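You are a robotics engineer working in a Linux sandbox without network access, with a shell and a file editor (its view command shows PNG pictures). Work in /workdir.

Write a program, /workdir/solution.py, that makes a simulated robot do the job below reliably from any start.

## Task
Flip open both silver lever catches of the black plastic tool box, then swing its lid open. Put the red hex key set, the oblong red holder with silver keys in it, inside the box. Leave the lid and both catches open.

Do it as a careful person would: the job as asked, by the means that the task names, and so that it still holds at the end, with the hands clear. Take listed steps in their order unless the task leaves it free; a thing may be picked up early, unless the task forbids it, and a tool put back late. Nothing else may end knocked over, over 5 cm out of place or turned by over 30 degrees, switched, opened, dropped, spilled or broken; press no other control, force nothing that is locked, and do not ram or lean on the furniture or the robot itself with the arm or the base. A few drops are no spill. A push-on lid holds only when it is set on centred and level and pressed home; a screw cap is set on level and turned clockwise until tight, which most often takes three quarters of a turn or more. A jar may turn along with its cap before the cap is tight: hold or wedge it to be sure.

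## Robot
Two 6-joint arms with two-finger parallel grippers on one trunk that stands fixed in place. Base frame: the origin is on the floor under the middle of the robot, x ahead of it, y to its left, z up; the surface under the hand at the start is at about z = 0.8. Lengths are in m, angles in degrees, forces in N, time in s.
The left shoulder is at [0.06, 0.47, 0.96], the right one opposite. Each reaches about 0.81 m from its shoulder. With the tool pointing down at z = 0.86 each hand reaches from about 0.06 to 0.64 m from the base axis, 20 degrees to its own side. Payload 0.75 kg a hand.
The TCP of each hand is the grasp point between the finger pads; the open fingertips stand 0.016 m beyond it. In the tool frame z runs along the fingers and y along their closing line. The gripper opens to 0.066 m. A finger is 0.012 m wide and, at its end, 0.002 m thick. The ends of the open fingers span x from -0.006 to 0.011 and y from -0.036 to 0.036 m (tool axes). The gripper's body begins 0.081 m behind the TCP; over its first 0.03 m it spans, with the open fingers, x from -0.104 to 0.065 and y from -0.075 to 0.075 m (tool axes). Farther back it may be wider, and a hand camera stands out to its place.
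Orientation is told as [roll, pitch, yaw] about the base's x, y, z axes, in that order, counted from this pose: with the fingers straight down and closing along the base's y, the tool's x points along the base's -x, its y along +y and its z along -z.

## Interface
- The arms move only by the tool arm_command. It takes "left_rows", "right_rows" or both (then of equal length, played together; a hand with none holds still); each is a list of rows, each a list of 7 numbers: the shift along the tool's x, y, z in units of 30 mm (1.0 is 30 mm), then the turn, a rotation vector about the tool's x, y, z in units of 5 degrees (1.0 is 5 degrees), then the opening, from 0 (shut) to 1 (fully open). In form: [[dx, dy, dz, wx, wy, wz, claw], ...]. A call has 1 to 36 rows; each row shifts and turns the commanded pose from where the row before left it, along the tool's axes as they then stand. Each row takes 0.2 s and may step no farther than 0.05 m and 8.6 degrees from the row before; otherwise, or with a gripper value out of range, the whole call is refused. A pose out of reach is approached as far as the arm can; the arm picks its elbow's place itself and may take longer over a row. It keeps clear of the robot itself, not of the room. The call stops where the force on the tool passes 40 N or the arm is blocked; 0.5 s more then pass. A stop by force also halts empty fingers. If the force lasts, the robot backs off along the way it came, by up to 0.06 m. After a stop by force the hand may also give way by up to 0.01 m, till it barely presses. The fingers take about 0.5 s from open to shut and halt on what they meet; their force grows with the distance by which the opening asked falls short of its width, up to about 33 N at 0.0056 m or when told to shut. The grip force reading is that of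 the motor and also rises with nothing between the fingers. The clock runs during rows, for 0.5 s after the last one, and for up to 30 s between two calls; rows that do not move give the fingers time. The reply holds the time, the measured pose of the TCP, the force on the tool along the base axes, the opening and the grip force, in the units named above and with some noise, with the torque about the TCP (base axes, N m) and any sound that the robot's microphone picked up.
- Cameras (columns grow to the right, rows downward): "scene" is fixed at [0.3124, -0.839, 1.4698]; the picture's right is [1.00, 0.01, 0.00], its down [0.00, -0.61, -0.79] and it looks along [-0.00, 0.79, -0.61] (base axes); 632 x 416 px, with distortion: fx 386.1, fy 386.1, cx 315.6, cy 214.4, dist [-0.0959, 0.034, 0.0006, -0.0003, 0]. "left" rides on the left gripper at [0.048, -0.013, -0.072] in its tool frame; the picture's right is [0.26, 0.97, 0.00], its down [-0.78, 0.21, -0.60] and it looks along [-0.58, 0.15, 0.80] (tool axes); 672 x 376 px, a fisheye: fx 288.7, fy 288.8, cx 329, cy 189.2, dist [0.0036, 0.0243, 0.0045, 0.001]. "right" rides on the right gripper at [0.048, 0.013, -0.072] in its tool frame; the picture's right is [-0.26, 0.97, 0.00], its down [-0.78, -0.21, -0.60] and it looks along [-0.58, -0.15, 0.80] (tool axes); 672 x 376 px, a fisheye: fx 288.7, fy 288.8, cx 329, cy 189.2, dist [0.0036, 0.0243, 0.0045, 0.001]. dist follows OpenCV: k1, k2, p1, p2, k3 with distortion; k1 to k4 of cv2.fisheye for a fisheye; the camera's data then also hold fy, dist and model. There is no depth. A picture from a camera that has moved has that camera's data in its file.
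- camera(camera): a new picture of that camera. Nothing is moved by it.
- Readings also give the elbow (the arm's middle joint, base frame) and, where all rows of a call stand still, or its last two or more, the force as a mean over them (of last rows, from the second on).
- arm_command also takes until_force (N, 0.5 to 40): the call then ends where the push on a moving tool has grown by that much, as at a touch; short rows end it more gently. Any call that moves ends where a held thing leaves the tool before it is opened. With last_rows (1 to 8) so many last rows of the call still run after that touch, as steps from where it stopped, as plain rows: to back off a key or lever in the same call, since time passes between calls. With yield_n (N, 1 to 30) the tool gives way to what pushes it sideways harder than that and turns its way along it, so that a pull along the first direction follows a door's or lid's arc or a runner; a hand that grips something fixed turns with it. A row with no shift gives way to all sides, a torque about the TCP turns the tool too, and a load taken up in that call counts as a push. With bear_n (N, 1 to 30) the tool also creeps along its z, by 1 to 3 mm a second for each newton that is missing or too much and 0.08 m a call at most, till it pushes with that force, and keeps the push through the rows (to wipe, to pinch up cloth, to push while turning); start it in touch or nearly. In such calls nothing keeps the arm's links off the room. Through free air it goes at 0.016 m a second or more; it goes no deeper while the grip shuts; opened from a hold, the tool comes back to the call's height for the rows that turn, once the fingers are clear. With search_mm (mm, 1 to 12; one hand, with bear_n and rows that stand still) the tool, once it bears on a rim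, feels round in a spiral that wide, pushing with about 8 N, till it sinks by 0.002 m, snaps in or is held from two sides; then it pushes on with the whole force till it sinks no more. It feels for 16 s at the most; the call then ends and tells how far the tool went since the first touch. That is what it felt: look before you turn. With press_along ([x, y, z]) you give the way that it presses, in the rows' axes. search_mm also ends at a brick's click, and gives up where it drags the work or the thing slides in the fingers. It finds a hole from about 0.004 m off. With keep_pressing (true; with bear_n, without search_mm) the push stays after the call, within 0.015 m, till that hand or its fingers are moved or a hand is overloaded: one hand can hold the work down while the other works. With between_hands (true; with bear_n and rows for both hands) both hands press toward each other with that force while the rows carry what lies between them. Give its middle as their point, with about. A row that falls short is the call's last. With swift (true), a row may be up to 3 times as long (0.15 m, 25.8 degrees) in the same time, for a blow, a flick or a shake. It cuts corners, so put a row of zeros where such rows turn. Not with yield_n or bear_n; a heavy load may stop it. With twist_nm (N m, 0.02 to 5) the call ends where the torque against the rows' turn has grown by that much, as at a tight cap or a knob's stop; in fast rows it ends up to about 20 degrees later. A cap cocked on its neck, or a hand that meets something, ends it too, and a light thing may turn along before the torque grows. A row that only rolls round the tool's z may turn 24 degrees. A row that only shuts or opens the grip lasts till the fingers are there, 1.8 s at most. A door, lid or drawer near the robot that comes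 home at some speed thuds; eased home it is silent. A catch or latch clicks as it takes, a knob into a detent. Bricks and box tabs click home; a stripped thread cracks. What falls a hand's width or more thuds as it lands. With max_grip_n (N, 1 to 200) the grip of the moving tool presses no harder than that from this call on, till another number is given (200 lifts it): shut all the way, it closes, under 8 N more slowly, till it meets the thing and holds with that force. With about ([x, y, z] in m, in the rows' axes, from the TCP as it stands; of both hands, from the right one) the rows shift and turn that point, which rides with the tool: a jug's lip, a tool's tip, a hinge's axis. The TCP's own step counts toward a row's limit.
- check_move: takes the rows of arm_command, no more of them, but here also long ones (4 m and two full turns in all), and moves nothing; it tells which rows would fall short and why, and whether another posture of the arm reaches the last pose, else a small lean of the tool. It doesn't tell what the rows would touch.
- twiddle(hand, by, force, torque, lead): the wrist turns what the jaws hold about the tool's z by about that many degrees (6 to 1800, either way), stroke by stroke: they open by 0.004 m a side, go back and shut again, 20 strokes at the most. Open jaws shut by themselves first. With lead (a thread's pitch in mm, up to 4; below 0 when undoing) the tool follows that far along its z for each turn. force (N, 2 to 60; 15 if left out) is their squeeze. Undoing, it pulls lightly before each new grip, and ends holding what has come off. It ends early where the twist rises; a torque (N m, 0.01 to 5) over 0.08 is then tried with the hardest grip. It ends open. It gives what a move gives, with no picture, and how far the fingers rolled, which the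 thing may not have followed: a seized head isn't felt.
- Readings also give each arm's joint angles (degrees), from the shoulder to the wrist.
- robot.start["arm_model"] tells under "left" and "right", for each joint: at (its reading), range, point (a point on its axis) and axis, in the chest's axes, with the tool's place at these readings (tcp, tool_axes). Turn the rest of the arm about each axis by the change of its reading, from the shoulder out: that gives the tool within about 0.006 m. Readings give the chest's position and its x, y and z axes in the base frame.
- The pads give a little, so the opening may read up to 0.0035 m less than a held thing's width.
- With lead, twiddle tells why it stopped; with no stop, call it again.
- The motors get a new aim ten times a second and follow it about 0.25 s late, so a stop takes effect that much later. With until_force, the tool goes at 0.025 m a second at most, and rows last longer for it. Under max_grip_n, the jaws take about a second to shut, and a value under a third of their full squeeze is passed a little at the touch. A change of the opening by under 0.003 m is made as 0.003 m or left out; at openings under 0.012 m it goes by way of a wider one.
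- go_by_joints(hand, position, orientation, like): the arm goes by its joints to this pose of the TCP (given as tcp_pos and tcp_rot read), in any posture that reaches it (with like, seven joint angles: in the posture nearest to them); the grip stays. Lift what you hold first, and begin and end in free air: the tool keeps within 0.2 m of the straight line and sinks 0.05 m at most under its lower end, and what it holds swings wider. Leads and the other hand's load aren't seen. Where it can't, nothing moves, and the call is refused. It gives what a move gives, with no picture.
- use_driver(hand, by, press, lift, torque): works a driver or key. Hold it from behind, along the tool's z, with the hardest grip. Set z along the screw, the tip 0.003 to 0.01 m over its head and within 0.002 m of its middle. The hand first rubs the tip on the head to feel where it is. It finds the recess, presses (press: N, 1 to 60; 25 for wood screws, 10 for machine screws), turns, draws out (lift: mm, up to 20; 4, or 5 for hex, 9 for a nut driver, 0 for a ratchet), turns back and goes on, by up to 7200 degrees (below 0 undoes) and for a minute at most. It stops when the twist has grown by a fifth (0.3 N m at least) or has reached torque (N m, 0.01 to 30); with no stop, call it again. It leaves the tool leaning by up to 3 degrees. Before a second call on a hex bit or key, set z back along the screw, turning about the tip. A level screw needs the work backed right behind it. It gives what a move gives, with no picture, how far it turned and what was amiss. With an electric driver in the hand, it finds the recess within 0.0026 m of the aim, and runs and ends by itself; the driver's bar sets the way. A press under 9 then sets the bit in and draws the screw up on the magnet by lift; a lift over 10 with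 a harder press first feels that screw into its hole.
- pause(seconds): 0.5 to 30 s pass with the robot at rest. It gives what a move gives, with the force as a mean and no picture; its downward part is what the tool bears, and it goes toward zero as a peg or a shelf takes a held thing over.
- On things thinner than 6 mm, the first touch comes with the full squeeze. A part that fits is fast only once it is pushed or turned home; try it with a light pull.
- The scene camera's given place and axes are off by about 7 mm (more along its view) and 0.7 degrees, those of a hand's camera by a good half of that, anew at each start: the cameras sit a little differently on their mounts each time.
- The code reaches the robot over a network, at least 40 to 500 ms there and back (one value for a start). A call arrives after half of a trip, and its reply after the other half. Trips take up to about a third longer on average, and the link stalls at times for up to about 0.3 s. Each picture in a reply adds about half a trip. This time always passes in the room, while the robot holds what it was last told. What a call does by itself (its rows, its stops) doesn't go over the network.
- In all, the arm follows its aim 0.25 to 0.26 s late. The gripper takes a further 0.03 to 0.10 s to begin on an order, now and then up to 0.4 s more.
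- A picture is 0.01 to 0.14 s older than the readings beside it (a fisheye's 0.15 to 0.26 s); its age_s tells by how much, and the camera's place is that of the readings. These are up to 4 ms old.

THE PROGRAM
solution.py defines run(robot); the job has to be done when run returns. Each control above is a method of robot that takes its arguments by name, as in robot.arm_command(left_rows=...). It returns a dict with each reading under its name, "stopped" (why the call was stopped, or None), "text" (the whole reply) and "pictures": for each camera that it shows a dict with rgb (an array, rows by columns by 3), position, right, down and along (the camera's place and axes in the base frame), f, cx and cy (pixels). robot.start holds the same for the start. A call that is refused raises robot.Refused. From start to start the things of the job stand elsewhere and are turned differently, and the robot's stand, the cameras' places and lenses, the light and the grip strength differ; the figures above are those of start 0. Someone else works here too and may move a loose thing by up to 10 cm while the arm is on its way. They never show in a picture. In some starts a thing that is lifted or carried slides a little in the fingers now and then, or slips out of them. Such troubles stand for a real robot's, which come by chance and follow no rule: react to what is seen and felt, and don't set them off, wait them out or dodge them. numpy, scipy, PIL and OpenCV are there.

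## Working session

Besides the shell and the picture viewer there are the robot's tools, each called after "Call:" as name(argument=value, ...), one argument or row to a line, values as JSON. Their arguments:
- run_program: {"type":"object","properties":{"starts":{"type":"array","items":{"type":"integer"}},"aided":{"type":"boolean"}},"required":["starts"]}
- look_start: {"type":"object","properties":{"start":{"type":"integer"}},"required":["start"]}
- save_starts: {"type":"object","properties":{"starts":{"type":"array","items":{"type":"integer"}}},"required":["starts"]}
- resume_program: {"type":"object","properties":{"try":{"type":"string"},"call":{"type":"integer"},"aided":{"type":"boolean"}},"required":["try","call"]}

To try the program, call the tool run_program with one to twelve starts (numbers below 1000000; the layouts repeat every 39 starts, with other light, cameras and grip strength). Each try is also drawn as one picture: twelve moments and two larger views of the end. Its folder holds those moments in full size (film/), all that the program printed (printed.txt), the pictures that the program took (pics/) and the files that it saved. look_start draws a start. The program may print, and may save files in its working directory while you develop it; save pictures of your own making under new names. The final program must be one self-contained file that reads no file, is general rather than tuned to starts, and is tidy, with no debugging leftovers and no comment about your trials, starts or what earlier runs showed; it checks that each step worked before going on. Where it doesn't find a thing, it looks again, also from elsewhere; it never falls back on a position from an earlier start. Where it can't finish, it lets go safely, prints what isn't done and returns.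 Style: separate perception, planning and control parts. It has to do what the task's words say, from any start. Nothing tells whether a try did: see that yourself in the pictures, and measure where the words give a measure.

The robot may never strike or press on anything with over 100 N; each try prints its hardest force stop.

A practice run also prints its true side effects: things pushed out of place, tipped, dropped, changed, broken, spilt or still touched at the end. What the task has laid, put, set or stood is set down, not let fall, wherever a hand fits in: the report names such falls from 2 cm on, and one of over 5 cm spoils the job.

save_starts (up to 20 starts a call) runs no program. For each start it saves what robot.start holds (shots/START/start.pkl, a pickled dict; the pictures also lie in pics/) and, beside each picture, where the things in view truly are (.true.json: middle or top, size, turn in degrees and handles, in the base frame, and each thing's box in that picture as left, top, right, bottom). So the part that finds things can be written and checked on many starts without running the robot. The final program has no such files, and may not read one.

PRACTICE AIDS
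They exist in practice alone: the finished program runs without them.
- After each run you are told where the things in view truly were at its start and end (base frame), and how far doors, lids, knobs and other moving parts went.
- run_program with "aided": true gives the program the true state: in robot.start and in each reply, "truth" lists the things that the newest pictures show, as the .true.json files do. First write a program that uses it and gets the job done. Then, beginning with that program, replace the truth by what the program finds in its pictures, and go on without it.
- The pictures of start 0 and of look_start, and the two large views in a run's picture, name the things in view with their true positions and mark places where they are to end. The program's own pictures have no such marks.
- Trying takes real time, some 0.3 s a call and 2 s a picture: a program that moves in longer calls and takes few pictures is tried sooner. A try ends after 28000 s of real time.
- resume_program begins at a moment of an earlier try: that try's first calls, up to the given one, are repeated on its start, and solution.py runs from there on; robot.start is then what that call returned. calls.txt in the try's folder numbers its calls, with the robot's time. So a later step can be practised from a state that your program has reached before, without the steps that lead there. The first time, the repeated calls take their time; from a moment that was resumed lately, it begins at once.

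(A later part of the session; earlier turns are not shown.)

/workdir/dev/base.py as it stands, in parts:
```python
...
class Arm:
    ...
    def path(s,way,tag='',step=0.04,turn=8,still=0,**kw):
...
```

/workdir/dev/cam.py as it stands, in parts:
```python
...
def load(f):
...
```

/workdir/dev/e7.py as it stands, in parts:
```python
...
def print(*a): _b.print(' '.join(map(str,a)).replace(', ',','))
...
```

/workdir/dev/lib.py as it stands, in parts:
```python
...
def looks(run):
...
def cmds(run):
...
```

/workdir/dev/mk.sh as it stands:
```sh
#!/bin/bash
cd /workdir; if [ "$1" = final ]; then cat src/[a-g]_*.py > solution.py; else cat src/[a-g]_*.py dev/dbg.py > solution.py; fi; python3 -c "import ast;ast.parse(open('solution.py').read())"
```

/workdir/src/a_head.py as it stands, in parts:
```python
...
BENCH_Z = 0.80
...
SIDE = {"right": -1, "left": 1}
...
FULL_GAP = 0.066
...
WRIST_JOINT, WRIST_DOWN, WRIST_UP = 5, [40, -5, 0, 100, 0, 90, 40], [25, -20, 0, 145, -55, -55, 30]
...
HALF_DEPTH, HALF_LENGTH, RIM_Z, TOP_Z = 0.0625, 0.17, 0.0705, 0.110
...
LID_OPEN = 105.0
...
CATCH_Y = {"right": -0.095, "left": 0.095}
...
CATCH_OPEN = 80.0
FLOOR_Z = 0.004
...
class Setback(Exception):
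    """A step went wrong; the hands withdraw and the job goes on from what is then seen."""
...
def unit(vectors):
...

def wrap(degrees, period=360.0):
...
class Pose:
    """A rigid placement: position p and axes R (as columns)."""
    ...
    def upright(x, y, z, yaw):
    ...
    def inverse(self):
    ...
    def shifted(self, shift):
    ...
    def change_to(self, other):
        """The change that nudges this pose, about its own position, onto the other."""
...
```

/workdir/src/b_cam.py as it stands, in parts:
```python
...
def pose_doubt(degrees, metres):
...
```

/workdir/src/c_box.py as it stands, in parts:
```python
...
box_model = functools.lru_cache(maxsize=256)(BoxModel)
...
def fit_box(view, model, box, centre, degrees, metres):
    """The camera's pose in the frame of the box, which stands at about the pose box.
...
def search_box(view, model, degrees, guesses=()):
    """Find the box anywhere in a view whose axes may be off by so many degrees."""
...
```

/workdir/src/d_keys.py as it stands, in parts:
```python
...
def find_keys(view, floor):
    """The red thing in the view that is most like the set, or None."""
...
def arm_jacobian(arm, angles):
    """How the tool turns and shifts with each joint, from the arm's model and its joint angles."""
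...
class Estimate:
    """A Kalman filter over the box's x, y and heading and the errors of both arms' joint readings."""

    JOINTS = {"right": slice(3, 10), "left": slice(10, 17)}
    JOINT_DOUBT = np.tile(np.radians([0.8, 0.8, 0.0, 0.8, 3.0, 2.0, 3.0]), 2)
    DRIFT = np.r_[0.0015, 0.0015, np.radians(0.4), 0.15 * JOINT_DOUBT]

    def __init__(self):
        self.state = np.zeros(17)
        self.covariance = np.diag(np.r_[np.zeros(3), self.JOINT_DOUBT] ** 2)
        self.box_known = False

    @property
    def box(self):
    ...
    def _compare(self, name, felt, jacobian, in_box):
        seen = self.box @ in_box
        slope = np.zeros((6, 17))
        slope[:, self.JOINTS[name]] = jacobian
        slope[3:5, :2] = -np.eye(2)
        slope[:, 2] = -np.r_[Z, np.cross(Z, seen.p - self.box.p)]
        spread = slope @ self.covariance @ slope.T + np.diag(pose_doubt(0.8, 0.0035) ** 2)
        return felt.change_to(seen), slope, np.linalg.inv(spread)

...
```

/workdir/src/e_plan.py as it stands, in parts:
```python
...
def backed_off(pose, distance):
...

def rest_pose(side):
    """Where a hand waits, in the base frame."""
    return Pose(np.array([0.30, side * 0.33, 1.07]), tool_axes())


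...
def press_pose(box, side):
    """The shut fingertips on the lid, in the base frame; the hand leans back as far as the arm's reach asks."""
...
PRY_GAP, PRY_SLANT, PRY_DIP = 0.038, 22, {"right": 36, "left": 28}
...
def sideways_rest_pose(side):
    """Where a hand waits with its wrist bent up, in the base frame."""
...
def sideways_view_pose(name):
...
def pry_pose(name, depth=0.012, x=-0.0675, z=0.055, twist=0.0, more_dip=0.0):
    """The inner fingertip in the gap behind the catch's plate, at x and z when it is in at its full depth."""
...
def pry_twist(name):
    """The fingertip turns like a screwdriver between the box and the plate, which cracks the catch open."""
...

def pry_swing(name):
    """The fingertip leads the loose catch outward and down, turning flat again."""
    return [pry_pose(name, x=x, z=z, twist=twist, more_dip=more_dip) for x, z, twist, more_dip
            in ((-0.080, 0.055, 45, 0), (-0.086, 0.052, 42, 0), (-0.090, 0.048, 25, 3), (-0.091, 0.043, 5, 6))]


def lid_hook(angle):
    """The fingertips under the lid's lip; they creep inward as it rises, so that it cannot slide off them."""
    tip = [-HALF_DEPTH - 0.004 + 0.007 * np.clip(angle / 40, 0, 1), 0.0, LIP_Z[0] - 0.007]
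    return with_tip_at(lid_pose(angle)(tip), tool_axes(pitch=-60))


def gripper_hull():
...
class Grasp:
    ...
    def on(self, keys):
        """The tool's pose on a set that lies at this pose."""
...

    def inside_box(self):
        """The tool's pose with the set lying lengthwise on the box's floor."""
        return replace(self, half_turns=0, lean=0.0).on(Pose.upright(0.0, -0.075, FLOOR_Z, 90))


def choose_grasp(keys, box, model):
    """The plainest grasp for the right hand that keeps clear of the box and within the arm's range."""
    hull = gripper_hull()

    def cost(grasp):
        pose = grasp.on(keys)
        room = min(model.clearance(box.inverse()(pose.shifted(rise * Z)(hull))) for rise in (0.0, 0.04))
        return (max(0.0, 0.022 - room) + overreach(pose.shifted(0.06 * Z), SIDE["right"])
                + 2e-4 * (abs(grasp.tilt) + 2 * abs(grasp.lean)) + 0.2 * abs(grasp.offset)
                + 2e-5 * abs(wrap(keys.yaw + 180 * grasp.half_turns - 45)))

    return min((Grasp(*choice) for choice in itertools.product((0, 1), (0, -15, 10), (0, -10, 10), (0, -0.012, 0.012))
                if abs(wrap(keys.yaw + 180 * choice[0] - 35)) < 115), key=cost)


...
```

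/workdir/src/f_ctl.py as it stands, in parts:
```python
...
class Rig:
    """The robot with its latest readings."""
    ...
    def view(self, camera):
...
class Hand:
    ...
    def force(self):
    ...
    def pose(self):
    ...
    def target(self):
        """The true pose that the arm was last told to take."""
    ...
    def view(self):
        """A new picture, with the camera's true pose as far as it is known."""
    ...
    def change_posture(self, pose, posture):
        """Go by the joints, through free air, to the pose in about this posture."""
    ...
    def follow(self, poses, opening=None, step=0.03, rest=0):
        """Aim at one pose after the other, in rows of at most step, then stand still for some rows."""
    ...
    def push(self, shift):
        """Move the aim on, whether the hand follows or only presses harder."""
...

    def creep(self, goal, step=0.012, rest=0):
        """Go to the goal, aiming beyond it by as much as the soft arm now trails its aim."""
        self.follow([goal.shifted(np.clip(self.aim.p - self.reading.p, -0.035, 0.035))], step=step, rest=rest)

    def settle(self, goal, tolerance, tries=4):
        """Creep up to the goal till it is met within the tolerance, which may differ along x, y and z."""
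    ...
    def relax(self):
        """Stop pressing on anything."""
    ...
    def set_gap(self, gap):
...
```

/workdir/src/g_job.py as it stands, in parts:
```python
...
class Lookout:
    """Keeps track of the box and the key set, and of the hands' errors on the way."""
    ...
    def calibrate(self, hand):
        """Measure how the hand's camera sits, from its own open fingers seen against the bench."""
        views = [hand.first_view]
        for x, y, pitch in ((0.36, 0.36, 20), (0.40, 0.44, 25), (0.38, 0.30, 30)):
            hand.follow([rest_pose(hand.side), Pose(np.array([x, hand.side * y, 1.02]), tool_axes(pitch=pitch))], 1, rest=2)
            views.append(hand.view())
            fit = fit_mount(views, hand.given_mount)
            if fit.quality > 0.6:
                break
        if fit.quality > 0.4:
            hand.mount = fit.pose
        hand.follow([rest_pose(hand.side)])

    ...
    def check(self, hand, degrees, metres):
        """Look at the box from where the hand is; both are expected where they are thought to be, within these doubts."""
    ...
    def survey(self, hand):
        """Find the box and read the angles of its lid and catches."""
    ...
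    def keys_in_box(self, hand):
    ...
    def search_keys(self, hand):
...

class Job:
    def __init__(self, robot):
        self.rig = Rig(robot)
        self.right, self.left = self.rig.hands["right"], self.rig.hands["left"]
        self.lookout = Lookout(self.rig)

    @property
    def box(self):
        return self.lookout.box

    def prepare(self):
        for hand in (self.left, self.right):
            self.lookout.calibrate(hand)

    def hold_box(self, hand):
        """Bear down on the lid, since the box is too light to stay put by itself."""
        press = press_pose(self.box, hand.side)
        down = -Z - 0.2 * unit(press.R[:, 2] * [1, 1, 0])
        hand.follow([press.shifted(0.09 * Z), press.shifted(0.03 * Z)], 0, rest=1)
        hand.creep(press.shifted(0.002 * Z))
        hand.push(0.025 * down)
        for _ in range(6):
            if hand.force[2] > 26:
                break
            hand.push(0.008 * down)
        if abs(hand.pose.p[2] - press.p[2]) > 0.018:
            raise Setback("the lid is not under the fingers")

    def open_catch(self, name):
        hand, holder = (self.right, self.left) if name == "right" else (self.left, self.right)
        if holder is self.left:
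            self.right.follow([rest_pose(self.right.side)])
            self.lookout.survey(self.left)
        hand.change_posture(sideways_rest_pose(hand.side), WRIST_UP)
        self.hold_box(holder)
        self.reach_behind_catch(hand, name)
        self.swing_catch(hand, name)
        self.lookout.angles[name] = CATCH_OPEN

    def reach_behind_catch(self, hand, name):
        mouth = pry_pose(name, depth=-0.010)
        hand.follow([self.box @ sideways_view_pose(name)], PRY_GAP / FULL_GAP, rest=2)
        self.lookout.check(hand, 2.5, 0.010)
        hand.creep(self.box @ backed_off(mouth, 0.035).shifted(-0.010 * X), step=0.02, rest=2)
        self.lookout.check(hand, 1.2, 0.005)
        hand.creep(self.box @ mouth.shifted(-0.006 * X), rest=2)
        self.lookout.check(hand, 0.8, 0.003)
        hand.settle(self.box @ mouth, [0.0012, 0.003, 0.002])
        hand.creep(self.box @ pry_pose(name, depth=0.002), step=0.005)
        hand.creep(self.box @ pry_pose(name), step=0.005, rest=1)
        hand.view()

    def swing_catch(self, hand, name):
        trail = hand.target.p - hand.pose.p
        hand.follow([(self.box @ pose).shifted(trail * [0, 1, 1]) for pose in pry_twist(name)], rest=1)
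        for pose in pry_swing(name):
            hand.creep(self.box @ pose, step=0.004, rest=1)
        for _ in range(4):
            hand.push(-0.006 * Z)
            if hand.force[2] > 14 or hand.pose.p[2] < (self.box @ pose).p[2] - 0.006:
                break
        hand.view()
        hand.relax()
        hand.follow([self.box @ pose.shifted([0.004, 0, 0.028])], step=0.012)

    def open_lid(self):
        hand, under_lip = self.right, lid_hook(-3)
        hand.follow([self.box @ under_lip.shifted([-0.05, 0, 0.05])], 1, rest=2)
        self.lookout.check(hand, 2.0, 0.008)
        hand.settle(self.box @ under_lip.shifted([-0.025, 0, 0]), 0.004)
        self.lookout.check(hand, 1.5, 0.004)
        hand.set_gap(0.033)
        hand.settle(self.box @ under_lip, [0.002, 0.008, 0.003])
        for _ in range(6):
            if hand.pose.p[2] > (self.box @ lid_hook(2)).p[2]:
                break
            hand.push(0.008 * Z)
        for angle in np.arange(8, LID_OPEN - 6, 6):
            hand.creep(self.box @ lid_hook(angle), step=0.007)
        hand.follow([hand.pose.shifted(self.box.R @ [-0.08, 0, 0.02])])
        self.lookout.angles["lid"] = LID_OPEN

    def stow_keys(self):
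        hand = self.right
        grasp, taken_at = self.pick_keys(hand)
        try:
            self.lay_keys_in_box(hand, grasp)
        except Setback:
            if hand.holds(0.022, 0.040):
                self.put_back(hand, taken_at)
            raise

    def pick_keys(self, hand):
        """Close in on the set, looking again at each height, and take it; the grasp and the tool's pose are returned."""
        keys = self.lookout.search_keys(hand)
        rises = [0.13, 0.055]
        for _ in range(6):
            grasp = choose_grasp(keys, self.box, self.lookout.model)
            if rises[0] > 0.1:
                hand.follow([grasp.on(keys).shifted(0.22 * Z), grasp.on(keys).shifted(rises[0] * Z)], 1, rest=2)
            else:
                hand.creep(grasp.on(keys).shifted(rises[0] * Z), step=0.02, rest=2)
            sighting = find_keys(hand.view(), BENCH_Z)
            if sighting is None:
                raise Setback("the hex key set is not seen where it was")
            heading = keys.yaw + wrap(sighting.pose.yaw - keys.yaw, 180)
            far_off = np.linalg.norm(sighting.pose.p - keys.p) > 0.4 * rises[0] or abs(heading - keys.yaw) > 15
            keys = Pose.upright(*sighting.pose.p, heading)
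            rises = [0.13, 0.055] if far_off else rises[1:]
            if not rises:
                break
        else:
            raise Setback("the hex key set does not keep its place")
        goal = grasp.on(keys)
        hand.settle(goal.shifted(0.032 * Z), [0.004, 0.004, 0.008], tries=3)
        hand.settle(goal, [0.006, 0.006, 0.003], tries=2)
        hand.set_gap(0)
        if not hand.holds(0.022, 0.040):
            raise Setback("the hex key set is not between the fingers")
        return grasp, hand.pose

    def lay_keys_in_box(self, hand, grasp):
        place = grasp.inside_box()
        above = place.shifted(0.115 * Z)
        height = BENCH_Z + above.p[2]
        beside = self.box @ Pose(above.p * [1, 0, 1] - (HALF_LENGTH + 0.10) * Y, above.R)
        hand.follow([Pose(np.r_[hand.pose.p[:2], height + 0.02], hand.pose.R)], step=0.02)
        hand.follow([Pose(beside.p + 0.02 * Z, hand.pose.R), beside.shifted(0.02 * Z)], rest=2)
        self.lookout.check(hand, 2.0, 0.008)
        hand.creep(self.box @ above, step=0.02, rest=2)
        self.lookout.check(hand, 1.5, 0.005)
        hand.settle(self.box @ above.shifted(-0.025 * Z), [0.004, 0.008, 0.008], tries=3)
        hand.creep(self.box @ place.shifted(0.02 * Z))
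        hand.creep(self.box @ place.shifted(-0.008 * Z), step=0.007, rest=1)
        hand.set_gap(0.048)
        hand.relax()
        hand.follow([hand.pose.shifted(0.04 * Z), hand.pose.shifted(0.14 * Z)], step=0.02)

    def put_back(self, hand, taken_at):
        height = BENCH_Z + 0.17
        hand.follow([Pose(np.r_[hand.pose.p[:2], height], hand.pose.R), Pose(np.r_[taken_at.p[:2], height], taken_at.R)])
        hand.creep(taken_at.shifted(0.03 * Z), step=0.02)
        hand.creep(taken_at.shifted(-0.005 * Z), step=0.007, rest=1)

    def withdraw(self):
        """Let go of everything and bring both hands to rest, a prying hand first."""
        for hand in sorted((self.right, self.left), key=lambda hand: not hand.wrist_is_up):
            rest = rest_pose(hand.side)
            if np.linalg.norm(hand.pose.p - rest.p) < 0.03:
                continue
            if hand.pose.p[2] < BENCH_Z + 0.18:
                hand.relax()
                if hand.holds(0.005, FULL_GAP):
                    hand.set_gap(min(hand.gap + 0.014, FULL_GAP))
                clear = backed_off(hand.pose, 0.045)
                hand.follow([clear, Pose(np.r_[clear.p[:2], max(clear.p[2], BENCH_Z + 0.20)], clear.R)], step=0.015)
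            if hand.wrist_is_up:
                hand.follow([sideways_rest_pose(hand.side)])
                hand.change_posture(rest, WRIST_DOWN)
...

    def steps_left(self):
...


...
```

View /workdir/view/a.png

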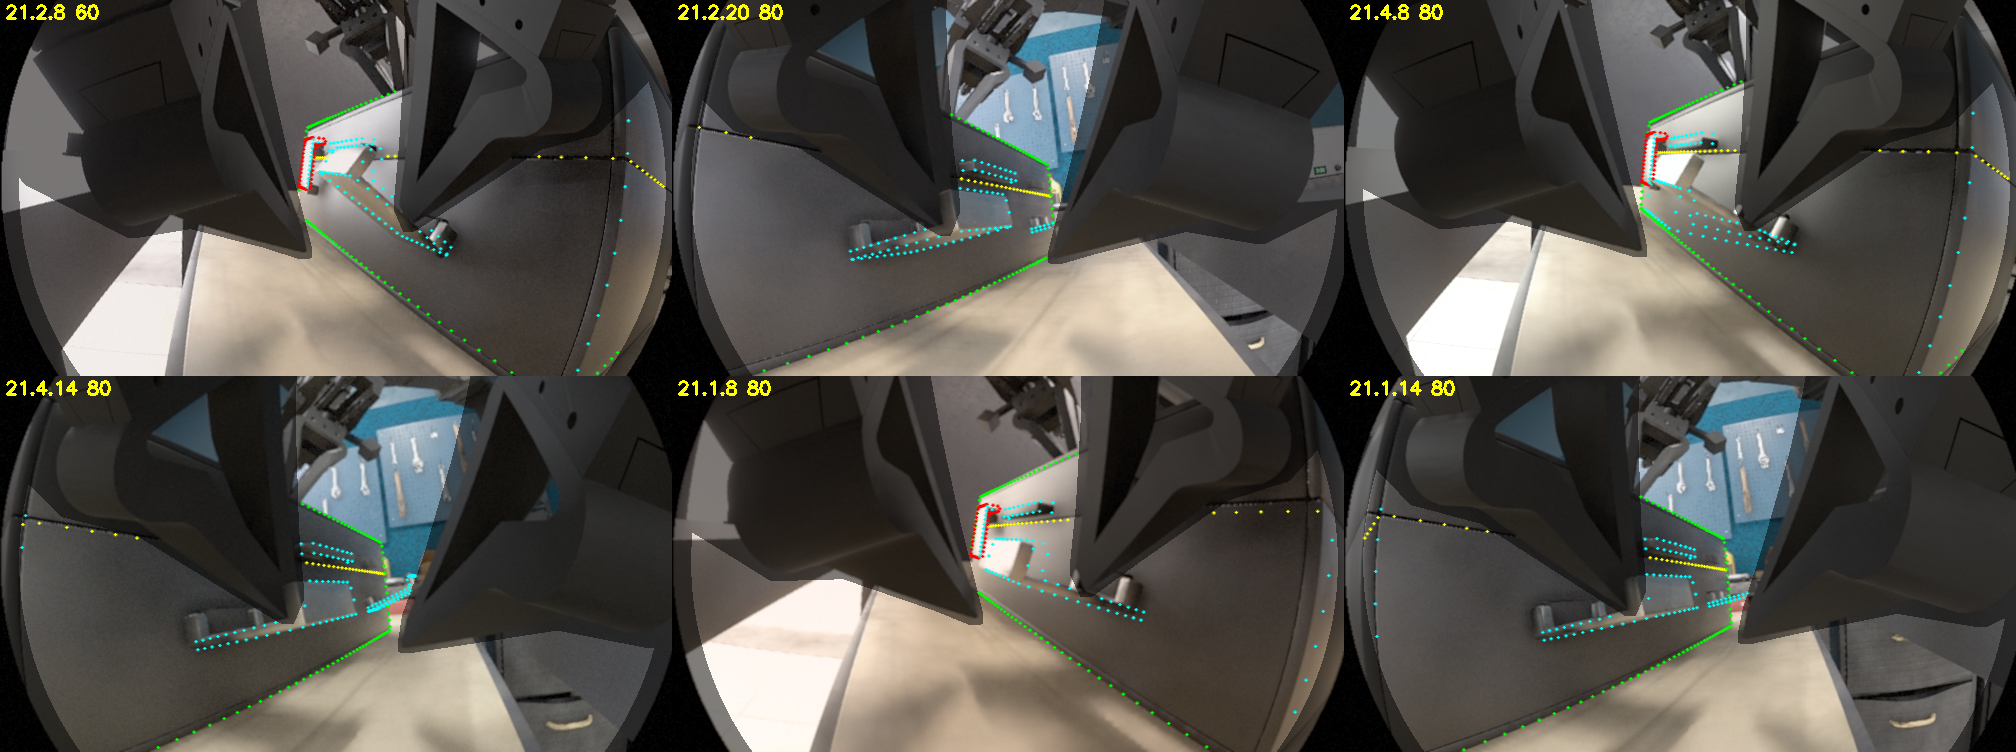

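```bash
cd /workdir/dev; cat > jo2.py <<'E'
from lib import *
import sys,os
np.set_printoptions(linewidth=200,suppress=True)
def data(run):
    L=looks(run);C,M=cmds(run);out=[]
    for k,e in enumerate(L):
        if e['by'] not in('check','survey') or 'tbox' not in e or e['step'].startswith('lay'): continue
        h=e['hand'];m=box_model(**{n:round(a) for n,a in e['tang'].items()})
        f=search_box(e['view'],m,3,[e['tbox']]) if e['by']=='survey' else fit_box(e['view'],m,e['box'],e['pose'].p,2.5,.010)
        if f.quality<.45: continue
        T=e['tbox']@f.pose@e['mount'].inverse()
        out.append(dict(run=run,h=h,k=k,step=e['step'],q=np.array(e['q']),J=arm_jacobian(M[h],e['q']),err=e['read'].change_to(T),R=e['read'].R))
    return out
if not os.path.exists('jo2.pkl'): pickle.dump(sum((data(r) for r in('20','21.1','21.2','21.4')),[]),open('jo2.pkl','wb'))
D=pickle.load(open('jo2.pkl','rb'));G=sorted({(d['run'],d['h']) for d in D})
W=1/pose_doubt(.7,.003)
def extra(d,kind):
    J=d['J'];R=d['R'];tau=-(J[5]-0.07*np.cross(J[:3].T,R[:,2])[:,2])
    if kind=='tool': return np.kron(np.eye(2),R)*np.r_[[np.radians(1)]*3,[.001]*3]
    if kind=='sag': return (J*tau)[:,[1,3,4,5]]*np.radians(1)/np.array([.3,.3,.1,.1])
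    if kind=='back': return (J*np.tanh(tau/.02))[:,[4,5]]*np.radians(1)
    if kind=='base': return np.eye(6)[:,3:]*[1,SIDE[d['h']],1]*.001
for kinds in([],['tool'],['sag'],['back'],['base'],['tool','sag'],['base','sag']):
    A=[];b=[]
    for d in D:
        a=np.zeros((6,7*len(G)));g=G.index((d['run'],d['h']));a[:,7*g:7*g+7]=d['J']*np.radians([.8,.8,0,.8,3,2,3])
        A.append(np.hstack([a]+[extra(d,k)*10 for k in kinds])*W[:,None]);b.append(d['err']*W)
    A=np.vstack(A);b=np.concatenate(b);x=np.linalg.solve(A.T@A+np.eye(A.shape[1]),A.T@b);r=((b-A@x).reshape(-1,6)/W)
    print(kinds,'rms',np.degrees(r[:,:3].std(0)).round(2),(r[:,3:].std(0)*1e3).round(1),'prior',round((x[:7*len(G)]**2).mean(),2),(10*x[7*len(G):]).round(1))
    if kinds in([],['tool','sag']):
        for st in sorted({(d['h'],d['step']) for d in D}):
            m=[(d['h'],d['step'])==st for d in D];print('    ',st,sum(m),np.degrees(r[m,:3].mean(0)).round(1),(r[m,3:].mean(0)*1e3).round(1))
        print((x[:7*len(G)].reshape(-1,7)*[.8,.8,0,.8,3,2,3]).round(1))
E
python3 jo2.py
```

```text
[] rms [0.65 0.81 0.59] [2.1 4.2 2.5] prior 1.1 []
     ('left', '_survey') 5 [ 0.7 -0.1  0.7] [-1.1 -3.2  2.4]
     ('left', 'reach_behind_catch') 12 [-0.5 -0.6  0.4] [-2.5  2.3 -0.9]
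     ('right', '_survey') 21 [-0.6  0.  -0.3] [-0.8  3.5  1.3]
     ('right', 'keys_in_box') 8 [ 0.6 -2.3 -0. ] [-5.7 -5.6 -0.3]
     ('right', 'open_lid') 6 [-0.7 -0.1 -1. ] [-3.3  1.4 -5.7]
     ('right', 'reach_behind_catch') 13 [ 0.6 -0.8  0.1] [-0.6 -5.6 -0.2]
[[-0.6 -1.6  0.   1.5  3.9 -1.8  3.2]
 [ 0.6 -0.6  0.   0.3  0.  -0.1  0.6]
 [-0.2 -1.2  0.   1.3  2.6 -1.8 -4.1]
 [ 0.2 -1.6  0.   1.4  3.1 -1.1  5.4]
 [ 0.1 -0.9  0.   0.4  2.4 -0.   5. ]
 [-1.2 -1.9  0.   1.4  6.7 -0.9  2.5]
 [ 0.4 -1.1  0.   1.1  1.4 -1.4 -0.4]
 [ 0.  -0.4  0.  -0.3  1.4  1.2 -1.9]]
['tool'] rms [0.43 0.81 0.64] [3.1 1.9 1.6] prior 0.79 [ 0.5 -0.3  0.2  2.8  1.7 -3.9]
['sag'] rms [0.73 0.75 0.55] [2.2 4.2 2.5] prior 0.88 [-0.3  0.2  0.7  0. ]
['back'] rms [0.69 0.78 0.59] [2.2 4.2 2.4] prior 1.1 [0.1 0.1]
['base'] rms [0.65 0.81 0.47] [2.3 2.9 1.9] prior 0.87 [-11.8   2.7   0.7]
['tool', 'sag'] rms [0.4  0.78 0.61] [3.2 2.  1.7] prior 0.68 [ 0.5 -0.3  0.2  2.8  1.7 -4.1 -0.1  0.3  0.5 -0.3]
     ('left', '_survey') 5 [1.  0.1 0.7] [ 2.9 -3.3  0.6]
     ('left', 'reach_behind_catch') 12 [-0.2 -0.8  1.1] [-4.2 -0.8  0. ]
     ('right', '_survey') 21 [-0.2  0.3 -0.1] [0.7 0.9 0.3]
     ('right', 'keys_in_box') 8 [ 0.3 -1.9 -0.1] [-6.8 -2.7 -2.6]
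     ('right', 'open_lid') 6 [-0.2 -0.  -0.2] [-0.5  0.9 -1.9]
     ('right', 'reach_behind_catch') 13 [ 0.1 -0.3  0.1] [ 0.8 -1.8  0.5]
[[-0.5 -1.   0.   0.7  3.8 -1.5  3.6]
 [ 0.3  0.   0.  -0.3 -0.  -0.3  0.3]
 [-0.  -0.7  0.   0.4  2.5 -1.4 -3.7]
 [-0.2 -1.1  0.   1.   3.  -1.5  5. ]
 [ 0.  -0.2  0.  -0.4  2.2  0.1  5.2]
 [-1.5 -1.3  0.   0.8  6.5 -1.1  2.2]
 [ 0.5 -0.5  0.   0.2  1.3 -1.  -0.1]
 [-0.4  0.   0.  -0.8  1.3  0.9 -2.3]]
['base', 'sag'] rms [0.69 0.81 0.44] [2.3 2.8 1.6] prior 0.8 [-12.1   3.4   0.4  -0.1  -0.9   0.1  -0.1]
```

```bash
cd /workdir; python3 - <<'E'
s=open('src/e_plan.py').read()
a=s.index('def pry_swing');b=s.index('def lid_hook')
s=s[:a]+'''def pry_swing(name):
    """Aims that lead the loose catch outward and down; they lie beyond the fingertip's way, as the arm is soft."""
    return [pry_pose(name, x=x, z=z, twist=twist, more_dip=more_dip) for x, z, twist, more_dip
            in ((-0.088, 0.060, 45, 0), (-0.094, 0.053, 35, 0), (-0.094, 0.041, 15, 3), (-0.092, 0.034, 0, 6))]


def over_catch(name):
    """The fingertip above the swung catch, far enough from its pivot to press it onto its stop."""
    return pry_pose(name, x=-0.094, z=0.060, more_dip=6)


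'''+s[b:]
a=s.index('    def inside_box');b=s.index('def choose_grasp')
s=s[:a]+'''    def holding(self, x, y, z, yaw):
        """The tool's pose with the set, which squares itself to the pads, held level at this place."""
        return replace(self, half_turns=0, lean=0.0).on(Pose.upright(x, y, z, yaw))

    def beside_box(self):
        """The set is higher than the rim, and the camera sees the box past it."""
        return self.holding(-0.03, -HALF_LENGTH - 0.11, RIM_Z + 0.035, 30)

    def inside_box(self, height=FLOOR_Z):
        return self.holding(0.0, -0.075, height, 90)


'''+s[b:]
open('src/e_plan.py','w').write(s)

s=open('src/d_keys.py').read()
s=s.replace('pose_doubt(0.8, 0.0035)','pose_doubt(1.0, 0.0045)').replace('0.15 * JOINT_DOUBT','0.1 * JOINT_DOUBT')
open('src/d_keys.py','w').write(s)

s=open('src/f_ctl.py').read()
s=s.replace('''    def creep(self''','''    def bear(self, shift, force, lowest=0.0, tries=6):
        """Push on by one shift after the other till the tool bears down with the force, or is as low as lowest."""
        for _ in range(tries):
            if self.force[2] > force or self.pose.p[2] < lowest:
                return
            self.push(shift)

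    def creep(self''')
open('src/f_ctl.py','w').write(s)

s=open('src/g_job.py').read()
a=s.index('class Job:')
s=s[:a]+'''class Job:
    """The steps. Each begins with both hands in free air and raises Setback where it goes wrong."""

    STEPS = {"right": "open the right catch", "left": "open the left catch",
             "lid": "open the lid", "keys": "put the hex key set in the box"}

    def __init__(self, robot):
        self.rig = Rig(robot)
        self.right, self.left = self.rig.hands["right"], self.rig.hands["left"]
        self.lookout = Lookout(self.rig)

    @property
    def box(self):
        return self.lookout.box

    def steps_left(self):
        """Look at the work; what is still to do is returned in its order."""
        for hand in (self.left, self.right):
            self.lookout.calibrate(hand)
        self.rig.estimate.box_known = False
        self.lookout.survey(self.right)
        angles = self.lookout.angles
        steps = [name for name in CATCH_Y if angles[name] < CATCH_OPEN - 15]
        if angles["lid"] < LID_OPEN:
            return steps + ["lid", "keys"]
        return steps if self.lookout.keys_in_box(self.right) else steps + ["keys"]

    def do(self, step):
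        if step in CATCH_Y:
            self.open_catch(step)
        elif step == "lid":
            self.open_lid()
        else:
            self.stow_keys()

    def open_catch(self, name):
        hand, holder = (self.right, self.left) if name == "right" else (self.left, self.right)
        if holder is self.left:
            self.right.follow([rest_pose(self.right.side)])
            self.lookout.survey(self.left)
        hand.change_posture(sideways_rest_pose(hand.side), WRIST_UP)
        self.hold_box(holder)
        hand.follow([self.box @ sideways_view_pose(name)], PRY_GAP / FULL_GAP, rest=2)
        self.lookout.check(hand, 2.5, 0.010)
        if self.lookout.angles[name] < 35:
            self.reach_behind_catch(hand, name)
            self.swing_catch(hand, name)
        else:
            hand.settle(self.box @ over_catch(name).shifted(0.035 * Z), 0.004)
        self.press_catch_home(hand, name)
        self.lookout.angles[name] = CATCH_OPEN

    def hold_box(self, hand):
        """Bear down on the lid, since the box is too light to stay put by itself."""
        press = press_pose(self.box, hand.side)
        down = -Z - 0.2 * unit(press.R[:, 2] * [1, 1, 0])
        hand.follow([press.shifted(0.09 * Z), press.shifted(0.03 * Z)], 0, rest=1)
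        hand.creep(press.shifted(0.002 * Z))
        hand.push(0.022 * down)
        hand.bear(0.008 * down, 26)
        if abs(hand.pose.p[2] - press.p[2]) > 0.018:
            raise Setback("the lid is not under the fingers")

    def reach_behind_catch(self, hand, name):
        mouth = pry_pose(name, depth=-0.010)
        hand.creep(self.box @ backed_off(mouth, 0.035).shifted(-0.010 * X), step=0.02, rest=2)
        self.lookout.check(hand, 1.2, 0.005)
        hand.creep(self.box @ mouth.shifted(-0.006 * X), rest=2)
        self.lookout.check(hand, 0.8, 0.003)
        hand.settle(self.box @ mouth, [0.0012, 0.003, 0.002])
        hand.creep(self.box @ pry_pose(name, depth=0.002), step=0.005)
        hand.creep(self.box @ pry_pose(name), step=0.005, rest=1)

    def swing_catch(self, hand, name):
        trail = (hand.target.p - hand.pose.p) * [0, 1, 1]
        hand.follow([(self.box @ pose).shifted(trail) for pose in pry_twist(name)], rest=1)
        if np.linalg.norm(hand.pose.change_to(hand.target)[:3]) > np.radians(20):
            raise Setback(f"the {name} catch does not give")
        hand.follow([self.box @ pose for pose in pry_swing(name)], step=0.004, rest=1)

    def press_catch_home(self, hand, name):
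        over = self.box @ over_catch(name)
        hand.follow([over.shifted(0.014 * Z)], step=0.008)
        hand.settle(over, [0.004, 0.006, 0.008], tries=3)
        hand.follow([Pose(np.r_[hand.target.p[:2], over.p[2] - 0.024], over.R)], step=0.006)
        hand.bear(-0.007 * Z, 19, lowest=over.p[2] - 0.022)
        hand.follow([over.shifted(0.032 * Z + 0.006 * X)], step=0.012)

    def open_lid(self):
        hand, under_lip = self.right, lid_hook(-3)
        hand.follow([self.box @ under_lip.shifted([-0.05, 0, 0.05])], 1, rest=2)
        self.lookout.check(hand, 2.0, 0.008)
        hand.settle(self.box @ under_lip.shifted([-0.025, 0, 0]), 0.004)
        self.lookout.check(hand, 1.5, 0.004)
        hand.set_gap(0.033)
        hand.settle(self.box @ under_lip, [0.002, 0.008, 0.003])
        for _ in range(6):
            if hand.pose.p[2] > (self.box @ lid_hook(2)).p[2]:
                break
            hand.push(0.008 * Z)
        for angle in np.arange(8, LID_OPEN - 6, 6):
            hand.creep(self.box @ lid_hook(angle), step=0.007)
        hand.follow([hand.pose.shifted(self.box.R @ [-0.08, 0, 0.02])])
        self.lookout.angles["lid"] = LID_OPEN

    def stow_keys(self):
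        hand = self.right
        grasp = self.pick_keys(hand)
        taken_at = hand.pose
        try:
            self.lay_keys_in_box(hand, grasp)
        except Setback:
            if hand.is_loaded:
                self.put_back(hand, taken_at)
            raise

    def pick_keys(self, hand):
        """Close in on the set, looking again at each height, and take it; the grasp is returned."""
        keys = self.lookout.search_keys(hand)
        rises = [0.13, 0.055]
        for _ in range(6):
            grasp = choose_grasp(keys, self.box, self.lookout.model)
            if rises[0] > 0.1:
                hand.follow([grasp.on(keys).shifted(rise * Z) for rise in (0.22, rises[0])], 1, rest=2)
            else:
                hand.creep(grasp.on(keys).shifted(rises[0] * Z), step=0.02, rest=2)
            sighting = find_keys(hand.view(), BENCH_Z)
            if sighting is None:
                raise Setback("the hex key set is not seen where it was")
            heading = keys.yaw + wrap(sighting.pose.yaw - keys.yaw, 180)
            far_off = np.linalg.norm(sighting.pose.p - keys.p) > 0.4 * rises[0] or abs(heading - keys.yaw) > 15
            keys = Pose.upright(*sighting.pose.p, heading)
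            rises = [0.13, 0.055] if far_off else rises[1:]
            if not rises:
                break
        else:
            raise Setback("the hex key set does not keep its place")
        goal = grasp.on(keys)
        hand.settle(goal.shifted(0.032 * Z), [0.004, 0.004, 0.008], tries=3)
        hand.settle(goal, [0.006, 0.006, 0.003], tries=2)
        hand.set_gap(0)
        if not 0.022 < hand.gap < 0.042:
            raise Setback("the hex key set is not between the fingers")
        return grasp

    def lay_keys_in_box(self, hand, grasp):
        beside, above = self.box @ grasp.beside_box(), grasp.inside_box(RIM_Z + 0.03)
        hand.follow([at_height(hand.pose, beside.p[2] + 0.016)], step=0.02)
        hand.follow([beside.shifted(0.012 * Z)], rest=2)
        self.lookout.check(hand, 2.0, 0.008)
        hand.follow([self.box @ above.shifted(0.010 * Z)], step=0.02, rest=2)
        self.lookout.check(hand, 1.5, 0.005)
        hand.settle(self.box @ grasp.inside_box(RIM_Z + 0.015), [0.004, 0.008, 0.008], tries=3)
        place = self.box @ grasp.inside_box()
        hand.creep(place.shifted(0.02 * Z))
        hand.creep(place.shifted(-0.004 * Z), step=0.007, rest=1)
        hand.bear(-0.006 * Z, 12, tries=3)
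        if hand.pose.p[2] > place.p[2] + 0.025:
            raise Setback("the hex key set does not reach the box's floor")
        hand.relax()
        hand.set_gap(hand.gap + 0.012)

    def put_back(self, hand, taken_at):
        height = BENCH_Z + RIM_Z + 0.08
        hand.follow([at_height(hand.pose, height), at_height(taken_at, height)])
        hand.creep(taken_at.shifted(0.03 * Z), step=0.02)
        hand.creep(taken_at.shifted(-0.005 * Z), step=0.007, rest=1)

    def withdraw(self):
        """Let go of everything and bring both hands to rest, a prying hand first."""
        for hand in sorted((self.right, self.left), key=lambda hand: not hand.wrist_is_up):
            rest = rest_pose(hand.side)
            if np.linalg.norm(hand.pose.p - rest.p) < 0.03:
                continue
            if hand.pose.p[2] < BENCH_Z + 0.18:
                hand.relax()
                if hand.is_loaded:
                    hand.set_gap(min(hand.gap + 0.012, FULL_GAP))
                clear = backed_off(hand.pose, 0.045)
                hand.follow([clear, at_height(clear, max(clear.p[2], BENCH_Z + 0.21))], step=0.015)
            if hand.wrist_is_up:
                hand.follow([sideways_rest_pose(hand.side)])
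                hand.change_posture(rest, WRIST_DOWN)
            hand.follow([rest], 1)


def run(robot):
    job = Job(robot)
    steps, tries = list(Job.STEPS), collections.Counter()
    for _ in range(16):
        try:
            job.withdraw()
            steps = job.steps_left()
            if not steps or tries[steps[0]] == 4:
                break
            tries[steps[0]] += 1
            print("Step:", Job.STEPS[steps[0]])
            job.do(steps[0])
        except Setback as setback:
            print("Setback:", setback)
    for _ in range(3):
        try:
            job.withdraw()
            break
        except Setback as setback:
            print("Setback:", setback)
    print("Not done: " + "; ".join(Job.STEPS[step] for step in steps) if steps else "The job is done.")
'''
s=s.replace('''        """Measure how the hand's camera sits, from its own open fingers seen against the bench."""
''','''        """Measure, once, how the hand's camera sits, from its own open fingers seen against the bench."""
        if hand.mount is not hand.given_mount:
            return
''')
s=s.replace('''        if fit.quality > 0.4:
            hand.mount = fit.pose
''','''        if fit.quality > 0.4:
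            hand.mount = fit.pose
''')
open('src/g_job.py','w').write(s)
s=open('src/e_plan.py').read()
s=s.replace('''def rest_pose''','''def at_height(pose, z):
    return Pose(np.r_[pose.p[:2], z], pose.R)


def rest_pose''',1)
open('src/e_plan.py','w').write(s)
E
cat > dev/sum.sh <<'E'
#!/bin/bash
# sum.sh RUN: one summary per start
python3 - "$@" <<'P'
import sys,glob,re,pickle,numpy as np
for d in sorted(glob.glob(f'/workdir/runs/{int(sys.argv[1]):03d}_start*'),key=lambda d:int(d.split('start')[1])):
    t=open(d+'/printed.txt').read();out=[];q=[]
    for l in t.split('\n'):
        if l.startswith('Step'): out.append(l.split()[3 if 'open' in l else 1][:5])
        elif l.startswith(('Setback','Not done','Traceback')): out.append('<'+l[:70]+'>')
        elif l.startswith('survey'):
            m=re.search(r"'lid': (\d+).*'right': (\d+).*'left': (\d+).*R=(\S+) L=(\S+) lid=(\S+) box=\[(\S+?),(\S+?),\d+\],(\S+)",l)
            if m:
                g=[float(x) for x in m.groups()];q.append(g[6:]);bad=abs(g[1]-g[3])>12 or abs(g[2]-g[4])>12 or abs(g[0]-g[5])>5
                out.append(f"({m[4]},{m[5]}|{np.hypot(g[6]-q[0][0],g[7]-q[0][1]):.0f}mm{g[8]-q[0][2]:+.0f}{' SAW '+str(g[:3]) if bad else ''})")
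    lo=sorted((float(l.split()[4]),l.split()[1],l.split()[2][:8]) for l in t.split('\n') if l.startswith('look'))[:2]
    print(d.split('start')[1],' '.join(out),'minq',*[f'{a}@{b}{c}' for a,b,c in lo])
P
E
chmod +x dev/sum.sh; dev/mk.sh
```

```text
(no output)
```

Call:
run_program(
  starts=[1,2,5,6],
  aided=true,
)

```text
start 1: the program ran to its end; ended at 225 s after 137 calls; force stops 0; side effects: none; picture: runs/022_start1/film.png
truly, at the start (base frame, m): left tool box catch middle [0.378, 0.045, 0.865], turned to 0.0 degrees (shut 0.0, open 80.0); right tool box catch middle [0.378, -0.145, 0.865], turned to 0.0 degrees (shut 0.0, open 80.0); tool box lid middle [0.448, -0.05, 0.9], turned to -0.0 degrees (shut 0.0, open 105.0); hex key set middle [0.446, -0.425, 0.814], turned 24.0 degrees; tool box middle [0.45, -0.05, 0.837], turned -90.0 degrees; spoke middle [0.576, 0.035, 0.802], turned 177.0 degrees; spoke middle [0.589, 0.018, 0.802], turned 4.0 degrees
truly, at the end (base frame, m): left tool box catch middle [0.368, 0.048, 0.84], turned to 80.0 degrees (shut 0.0, open 80.0); right tool box catch middle [0.365, -0.142, 0.84], turned to 80.0 degrees (shut 0.0, open 80.0); tool box lid middle [0.568, -0.05, 0.926], turned to 105.0 degrees (shut 0.0, open 105.0); hex key set middle [0.456, -0.123, 0.818], turned 88.0 degrees; tool box top [0.458, -0.049, 0.804], turned -91.0 degrees; tool box middle [0.458, -0.049, 0.837], turned -91.0 degrees; shop rag middle [0.625, 0.452, 0.801], its own corners [[0.521, 0.494, 0.801], [0.522, 0.494, 0.803], [0.721, 0.503, 0.802], [0.72, 0.506, 0.801]], 52% lying open
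truly, parts that move: left tool box catch turns from 0 (shut) to 80 (open) degrees: 0 at the start, 0 to 80 on the way, 80 at the end; right tool box catch turns from 0 (shut) to 80 (open) degrees: 0 at the start, 0 to 80 on the way, 80 at the end; tool box lid turns from 0 (shut) to 105 (open) degrees: -0 at the start, -0 to 105 on the way, 105 at the end

start 2: the program ran to its end; ended at 240 s after 138 calls; force stops 0; side effects: none; picture: runs/022_start2/film.png
truly, at the start (base frame, m): left tool box catch middle [0.328, 0.045, 0.865], turned to 0.0 degrees (shut 0.0, open 80.0); right tool box catch middle [0.328, -0.145, 0.865], turned to 0.0 degrees (shut 0.0, open 80.0); tool box lid middle [0.398, -0.05, 0.9], turned to -0.0 degrees (shut 0.0, open 105.0); hex key set middle [0.387, -0.392, 0.814], turned -79.0 degrees; tool box middle [0.4, -0.05, 0.837], turned -90.0 degrees; spoke middle [0.498, 0.044, 0.802], turned 176.0 degrees; spoke middle [0.512, 0.034, 0.802], turned 4.0 degrees; spoke nipple middle [0.535, -0.359, 0.803], turned -64.0 degrees; spoke middle [0.526, 0.035, 0.802], turned 177.0 degrees; spoke nipple middle [0.518, -0.414, 0.803], turned 151.0 degrees; spoke middle [0.539, 0.018, 0.802], turned 4.0 degrees; spoke middle [0.554, 0.047, 0.802], turned 5.0 degrees; spoke middle [0.567, 0.029, 0.802], turned 4.0 degrees; spoke middle [0.581, 0.036, 0.802], turned 177.0 degrees; spoke nipple middle [0.584, -0.397, 0.803], turned -28.0 degrees; spoke middle [0.595, 0.028, 0.802], turned 177.0 degrees
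truly, at the end (base frame, m): left tool box catch middle [0.319, 0.05, 0.84], turned to 80.0 degrees (shut 0.0, open 80.0); right tool box catch middle [0.314, -0.14, 0.84], turned to 80.0 degrees (shut 0.0, open 80.0); tool box lid middle [0.518, -0.05, 0.926], turned to 105.0 degrees (shut 0.0, open 105.0); hex key set middle [0.406, -0.12, 0.818], turned -92.0 degrees; tool box top [0.408, -0.047, 0.804], turned -91.0 degrees; spoke nipple middle [0.518, -0.414, 0.803], turned 151.0 degrees; spoke nipple middle [0.535, -0.359, 0.803], turned -64.0 degrees; tool box middle [0.408, -0.047, 0.837], turned -91.0 degrees; spoke nipple middle [0.584, -0.397, 0.803], turned -28.0 degrees; shop rag middle [0.575, 0.452, 0.801], its own corners [[0.471, 0.494, 0.801], [0.472, 0.494, 0.803], [0.671, 0.503, 0.802], [0.67, 0.506, 0.801]], 52% lying open; spoke middle [0.498, 0.044, 0.802], turned 176.0 degrees; spoke key middle [0.583, -0.532, 0.804], turned 30.0 degrees; kitchen scale tare button middle [0.395, -0.724, 0.879], slid to -0.0 (shut 0.0, open 0.002); spoke middle [0.512, 0.034, 0.802], turned 4.0 degrees
truly, parts that move: left tool box catch turns from 0 (shut) to 80 (open) degrees: 0 at the start, 0 to 80 on the way, 80 at the end; right tool box catch turns from 0 (shut) to 80 (open) degrees: 0 at the start, 0 to 80 on the way, 80 at the end; tool box lid turns from 0 (shut) to 105 (open) degrees: -0 at the start, -0 to 105 on the way, 105 at the end; kitchen scale tare button slides from 0 (shut) to 2 (open) mm: -0 at the start, -0 to -0 on the way, -0 at the end

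start 5: the program ran to its end; ended at 231 s after 141 calls; force stops 0; side effects: none; picture: runs/022_start5/film.png
truly, at the start (base frame, m): left tool box catch middle [0.378, 0.045, 0.865], turned to 0.0 degrees (shut 0.0, open 80.0); right tool box catch middle [0.378, -0.145, 0.865], turned to 0.0 degrees (shut 0.0, open 80.0); tool box lid middle [0.448, -0.05, 0.9], turned to -0.0 degrees (shut 0.0, open 105.0); hex key set middle [0.396, -0.413, 0.814], turned -120.0 degrees; tool box middle [0.45, -0.05, 0.837], turned -90.0 degrees; spoke middle [0.548, 0.044, 0.802], turned 176.0 degrees; spoke middle [0.562, 0.034, 0.802], turned 4.0 degrees; spoke middle [0.576, 0.035, 0.802], turned 177.0 degrees; spoke middle [0.589, 0.018, 0.802], turned 4.0 degrees; spoke middle [0.604, 0.047, 0.802], turned 5.0 degrees
truly, at the end (base frame, m): left tool box catch middle [0.37, 0.051, 0.84], turned to 80.0 degrees (shut 0.0, open 80.0); right tool box catch middle [0.367, -0.139, 0.84], turned to 80.0 degrees (shut 0.0, open 80.0); tool box lid middle [0.57, -0.047, 0.926], turned to 105.0 degrees (shut 0.0, open 105.0); hex key set middle [0.457, -0.12, 0.818], turned -91.0 degrees; tool box top [0.46, -0.045, 0.804], turned -91.0 degrees; tool box middle [0.46, -0.045, 0.837], turned -91.0 degrees
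truly, parts that move: left tool box catch turns from 0 (shut) to 80 (open) degrees: 0 at the start, 0 to 80 on the way, 80 at the end; right tool box catch turns from 0 (shut) to 80 (open) degrees: 0 at the start, 0 to 80 on the way, 80 at the end; tool box lid turns from 0 (shut) to 105 (open) degrees: -0 at the start, -0 to 105 on the way, 105 at the end; kitchen scale tare button slides from 0 (shut) to 2 (open) mm: -0 at the start, -0 to -0 on the way, -0 at the end

start 6: the program ran to its end; ended at 251 s after 140 calls; force stops 0; side effects: none; picture: runs/022_start6/film.png
truly, at the start (base frame, m): left tool box catch middle [0.328, 0.045, 0.865], turned to 0.0 degrees (shut 0.0, open 80.0); right tool box catch middle [0.328, -0.145, 0.865], turned to 0.0 degrees (shut 0.0, open 80.0); tool box lid middle [0.398, -0.05, 0.9], turned to -0.0 degrees (shut 0.0, open 105.0); hex key set middle [0.341, -0.462, 0.814], turned -28.0 degrees; tool box middle [0.4, -0.05, 0.837], turned -90.0 degrees; spoke middle [0.498, 0.044, 0.802], turned 176.0 degrees; spoke nipple middle [0.535, -0.359, 0.803], turned -64.0 degrees; spoke middle [0.512, 0.034, 0.802], turned 4.0 degrees; spoke nipple middle [0.518, -0.414, 0.803], turned 151.0 degrees; spoke middle [0.526, 0.035, 0.802], turned 177.0 degrees; spoke middle [0.539, 0.018, 0.802], turned 4.0 degrees; spoke middle [0.554, 0.047, 0.802], turned 5.0 degrees; spoke middle [0.567, 0.029, 0.802], turned 4.0 degrees; spoke middle [0.581, 0.036, 0.802], turned 177.0 degrees; spoke middle [0.595, 0.028, 0.802], turned 177.0 degrees
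truly, at the end (base frame, m): left tool box catch middle [0.318, 0.05, 0.84], turned to 80.0 degrees (shut 0.0, open 80.0); right tool box catch middle [0.314, -0.14, 0.84], turned to 80.0 degrees (shut 0.0, open 80.0); tool box lid middle [0.518, -0.049, 0.926], turned to 105.0 degrees (shut 0.0, open 105.0); hex key set middle [0.404, -0.123, 0.818], turned 88.0 degrees; tool box top [0.408, -0.047, 0.804], turned -91.0 degrees; tool box middle [0.408, -0.047, 0.837], turned -91.0 degrees; spoke key middle [0.583, -0.532, 0.804], turned 30.0 degrees; spoke middle [0.498, 0.044, 0.802], turned 176.0 degrees; kitchen scale tare button middle [0.395, -0.724, 0.879], slid to -0.0 (shut 0.0, open 0.002); spoke middle [0.512, 0.034, 0.802], turned 4.0 degrees
truly, parts that move: left tool box catch turns from 0 (shut) to 80 (open) degrees: 0 at the start, 0 to 80 on the way, 80 at the end; right tool box catch turns from 0 (shut) to 80 (open) degrees: 0 at the start, 0 to 80 on the way, 80 at the end; tool box lid turns from 0 (shut) to 105 (open) degrees: -0 at the start, -0 to 105 on the way, 105 at the end; kitchen scale tare button slides from 0 (shut) to 2 (open) mm: -0 at the start, -0 to -0 on the way, -0 at the end
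```

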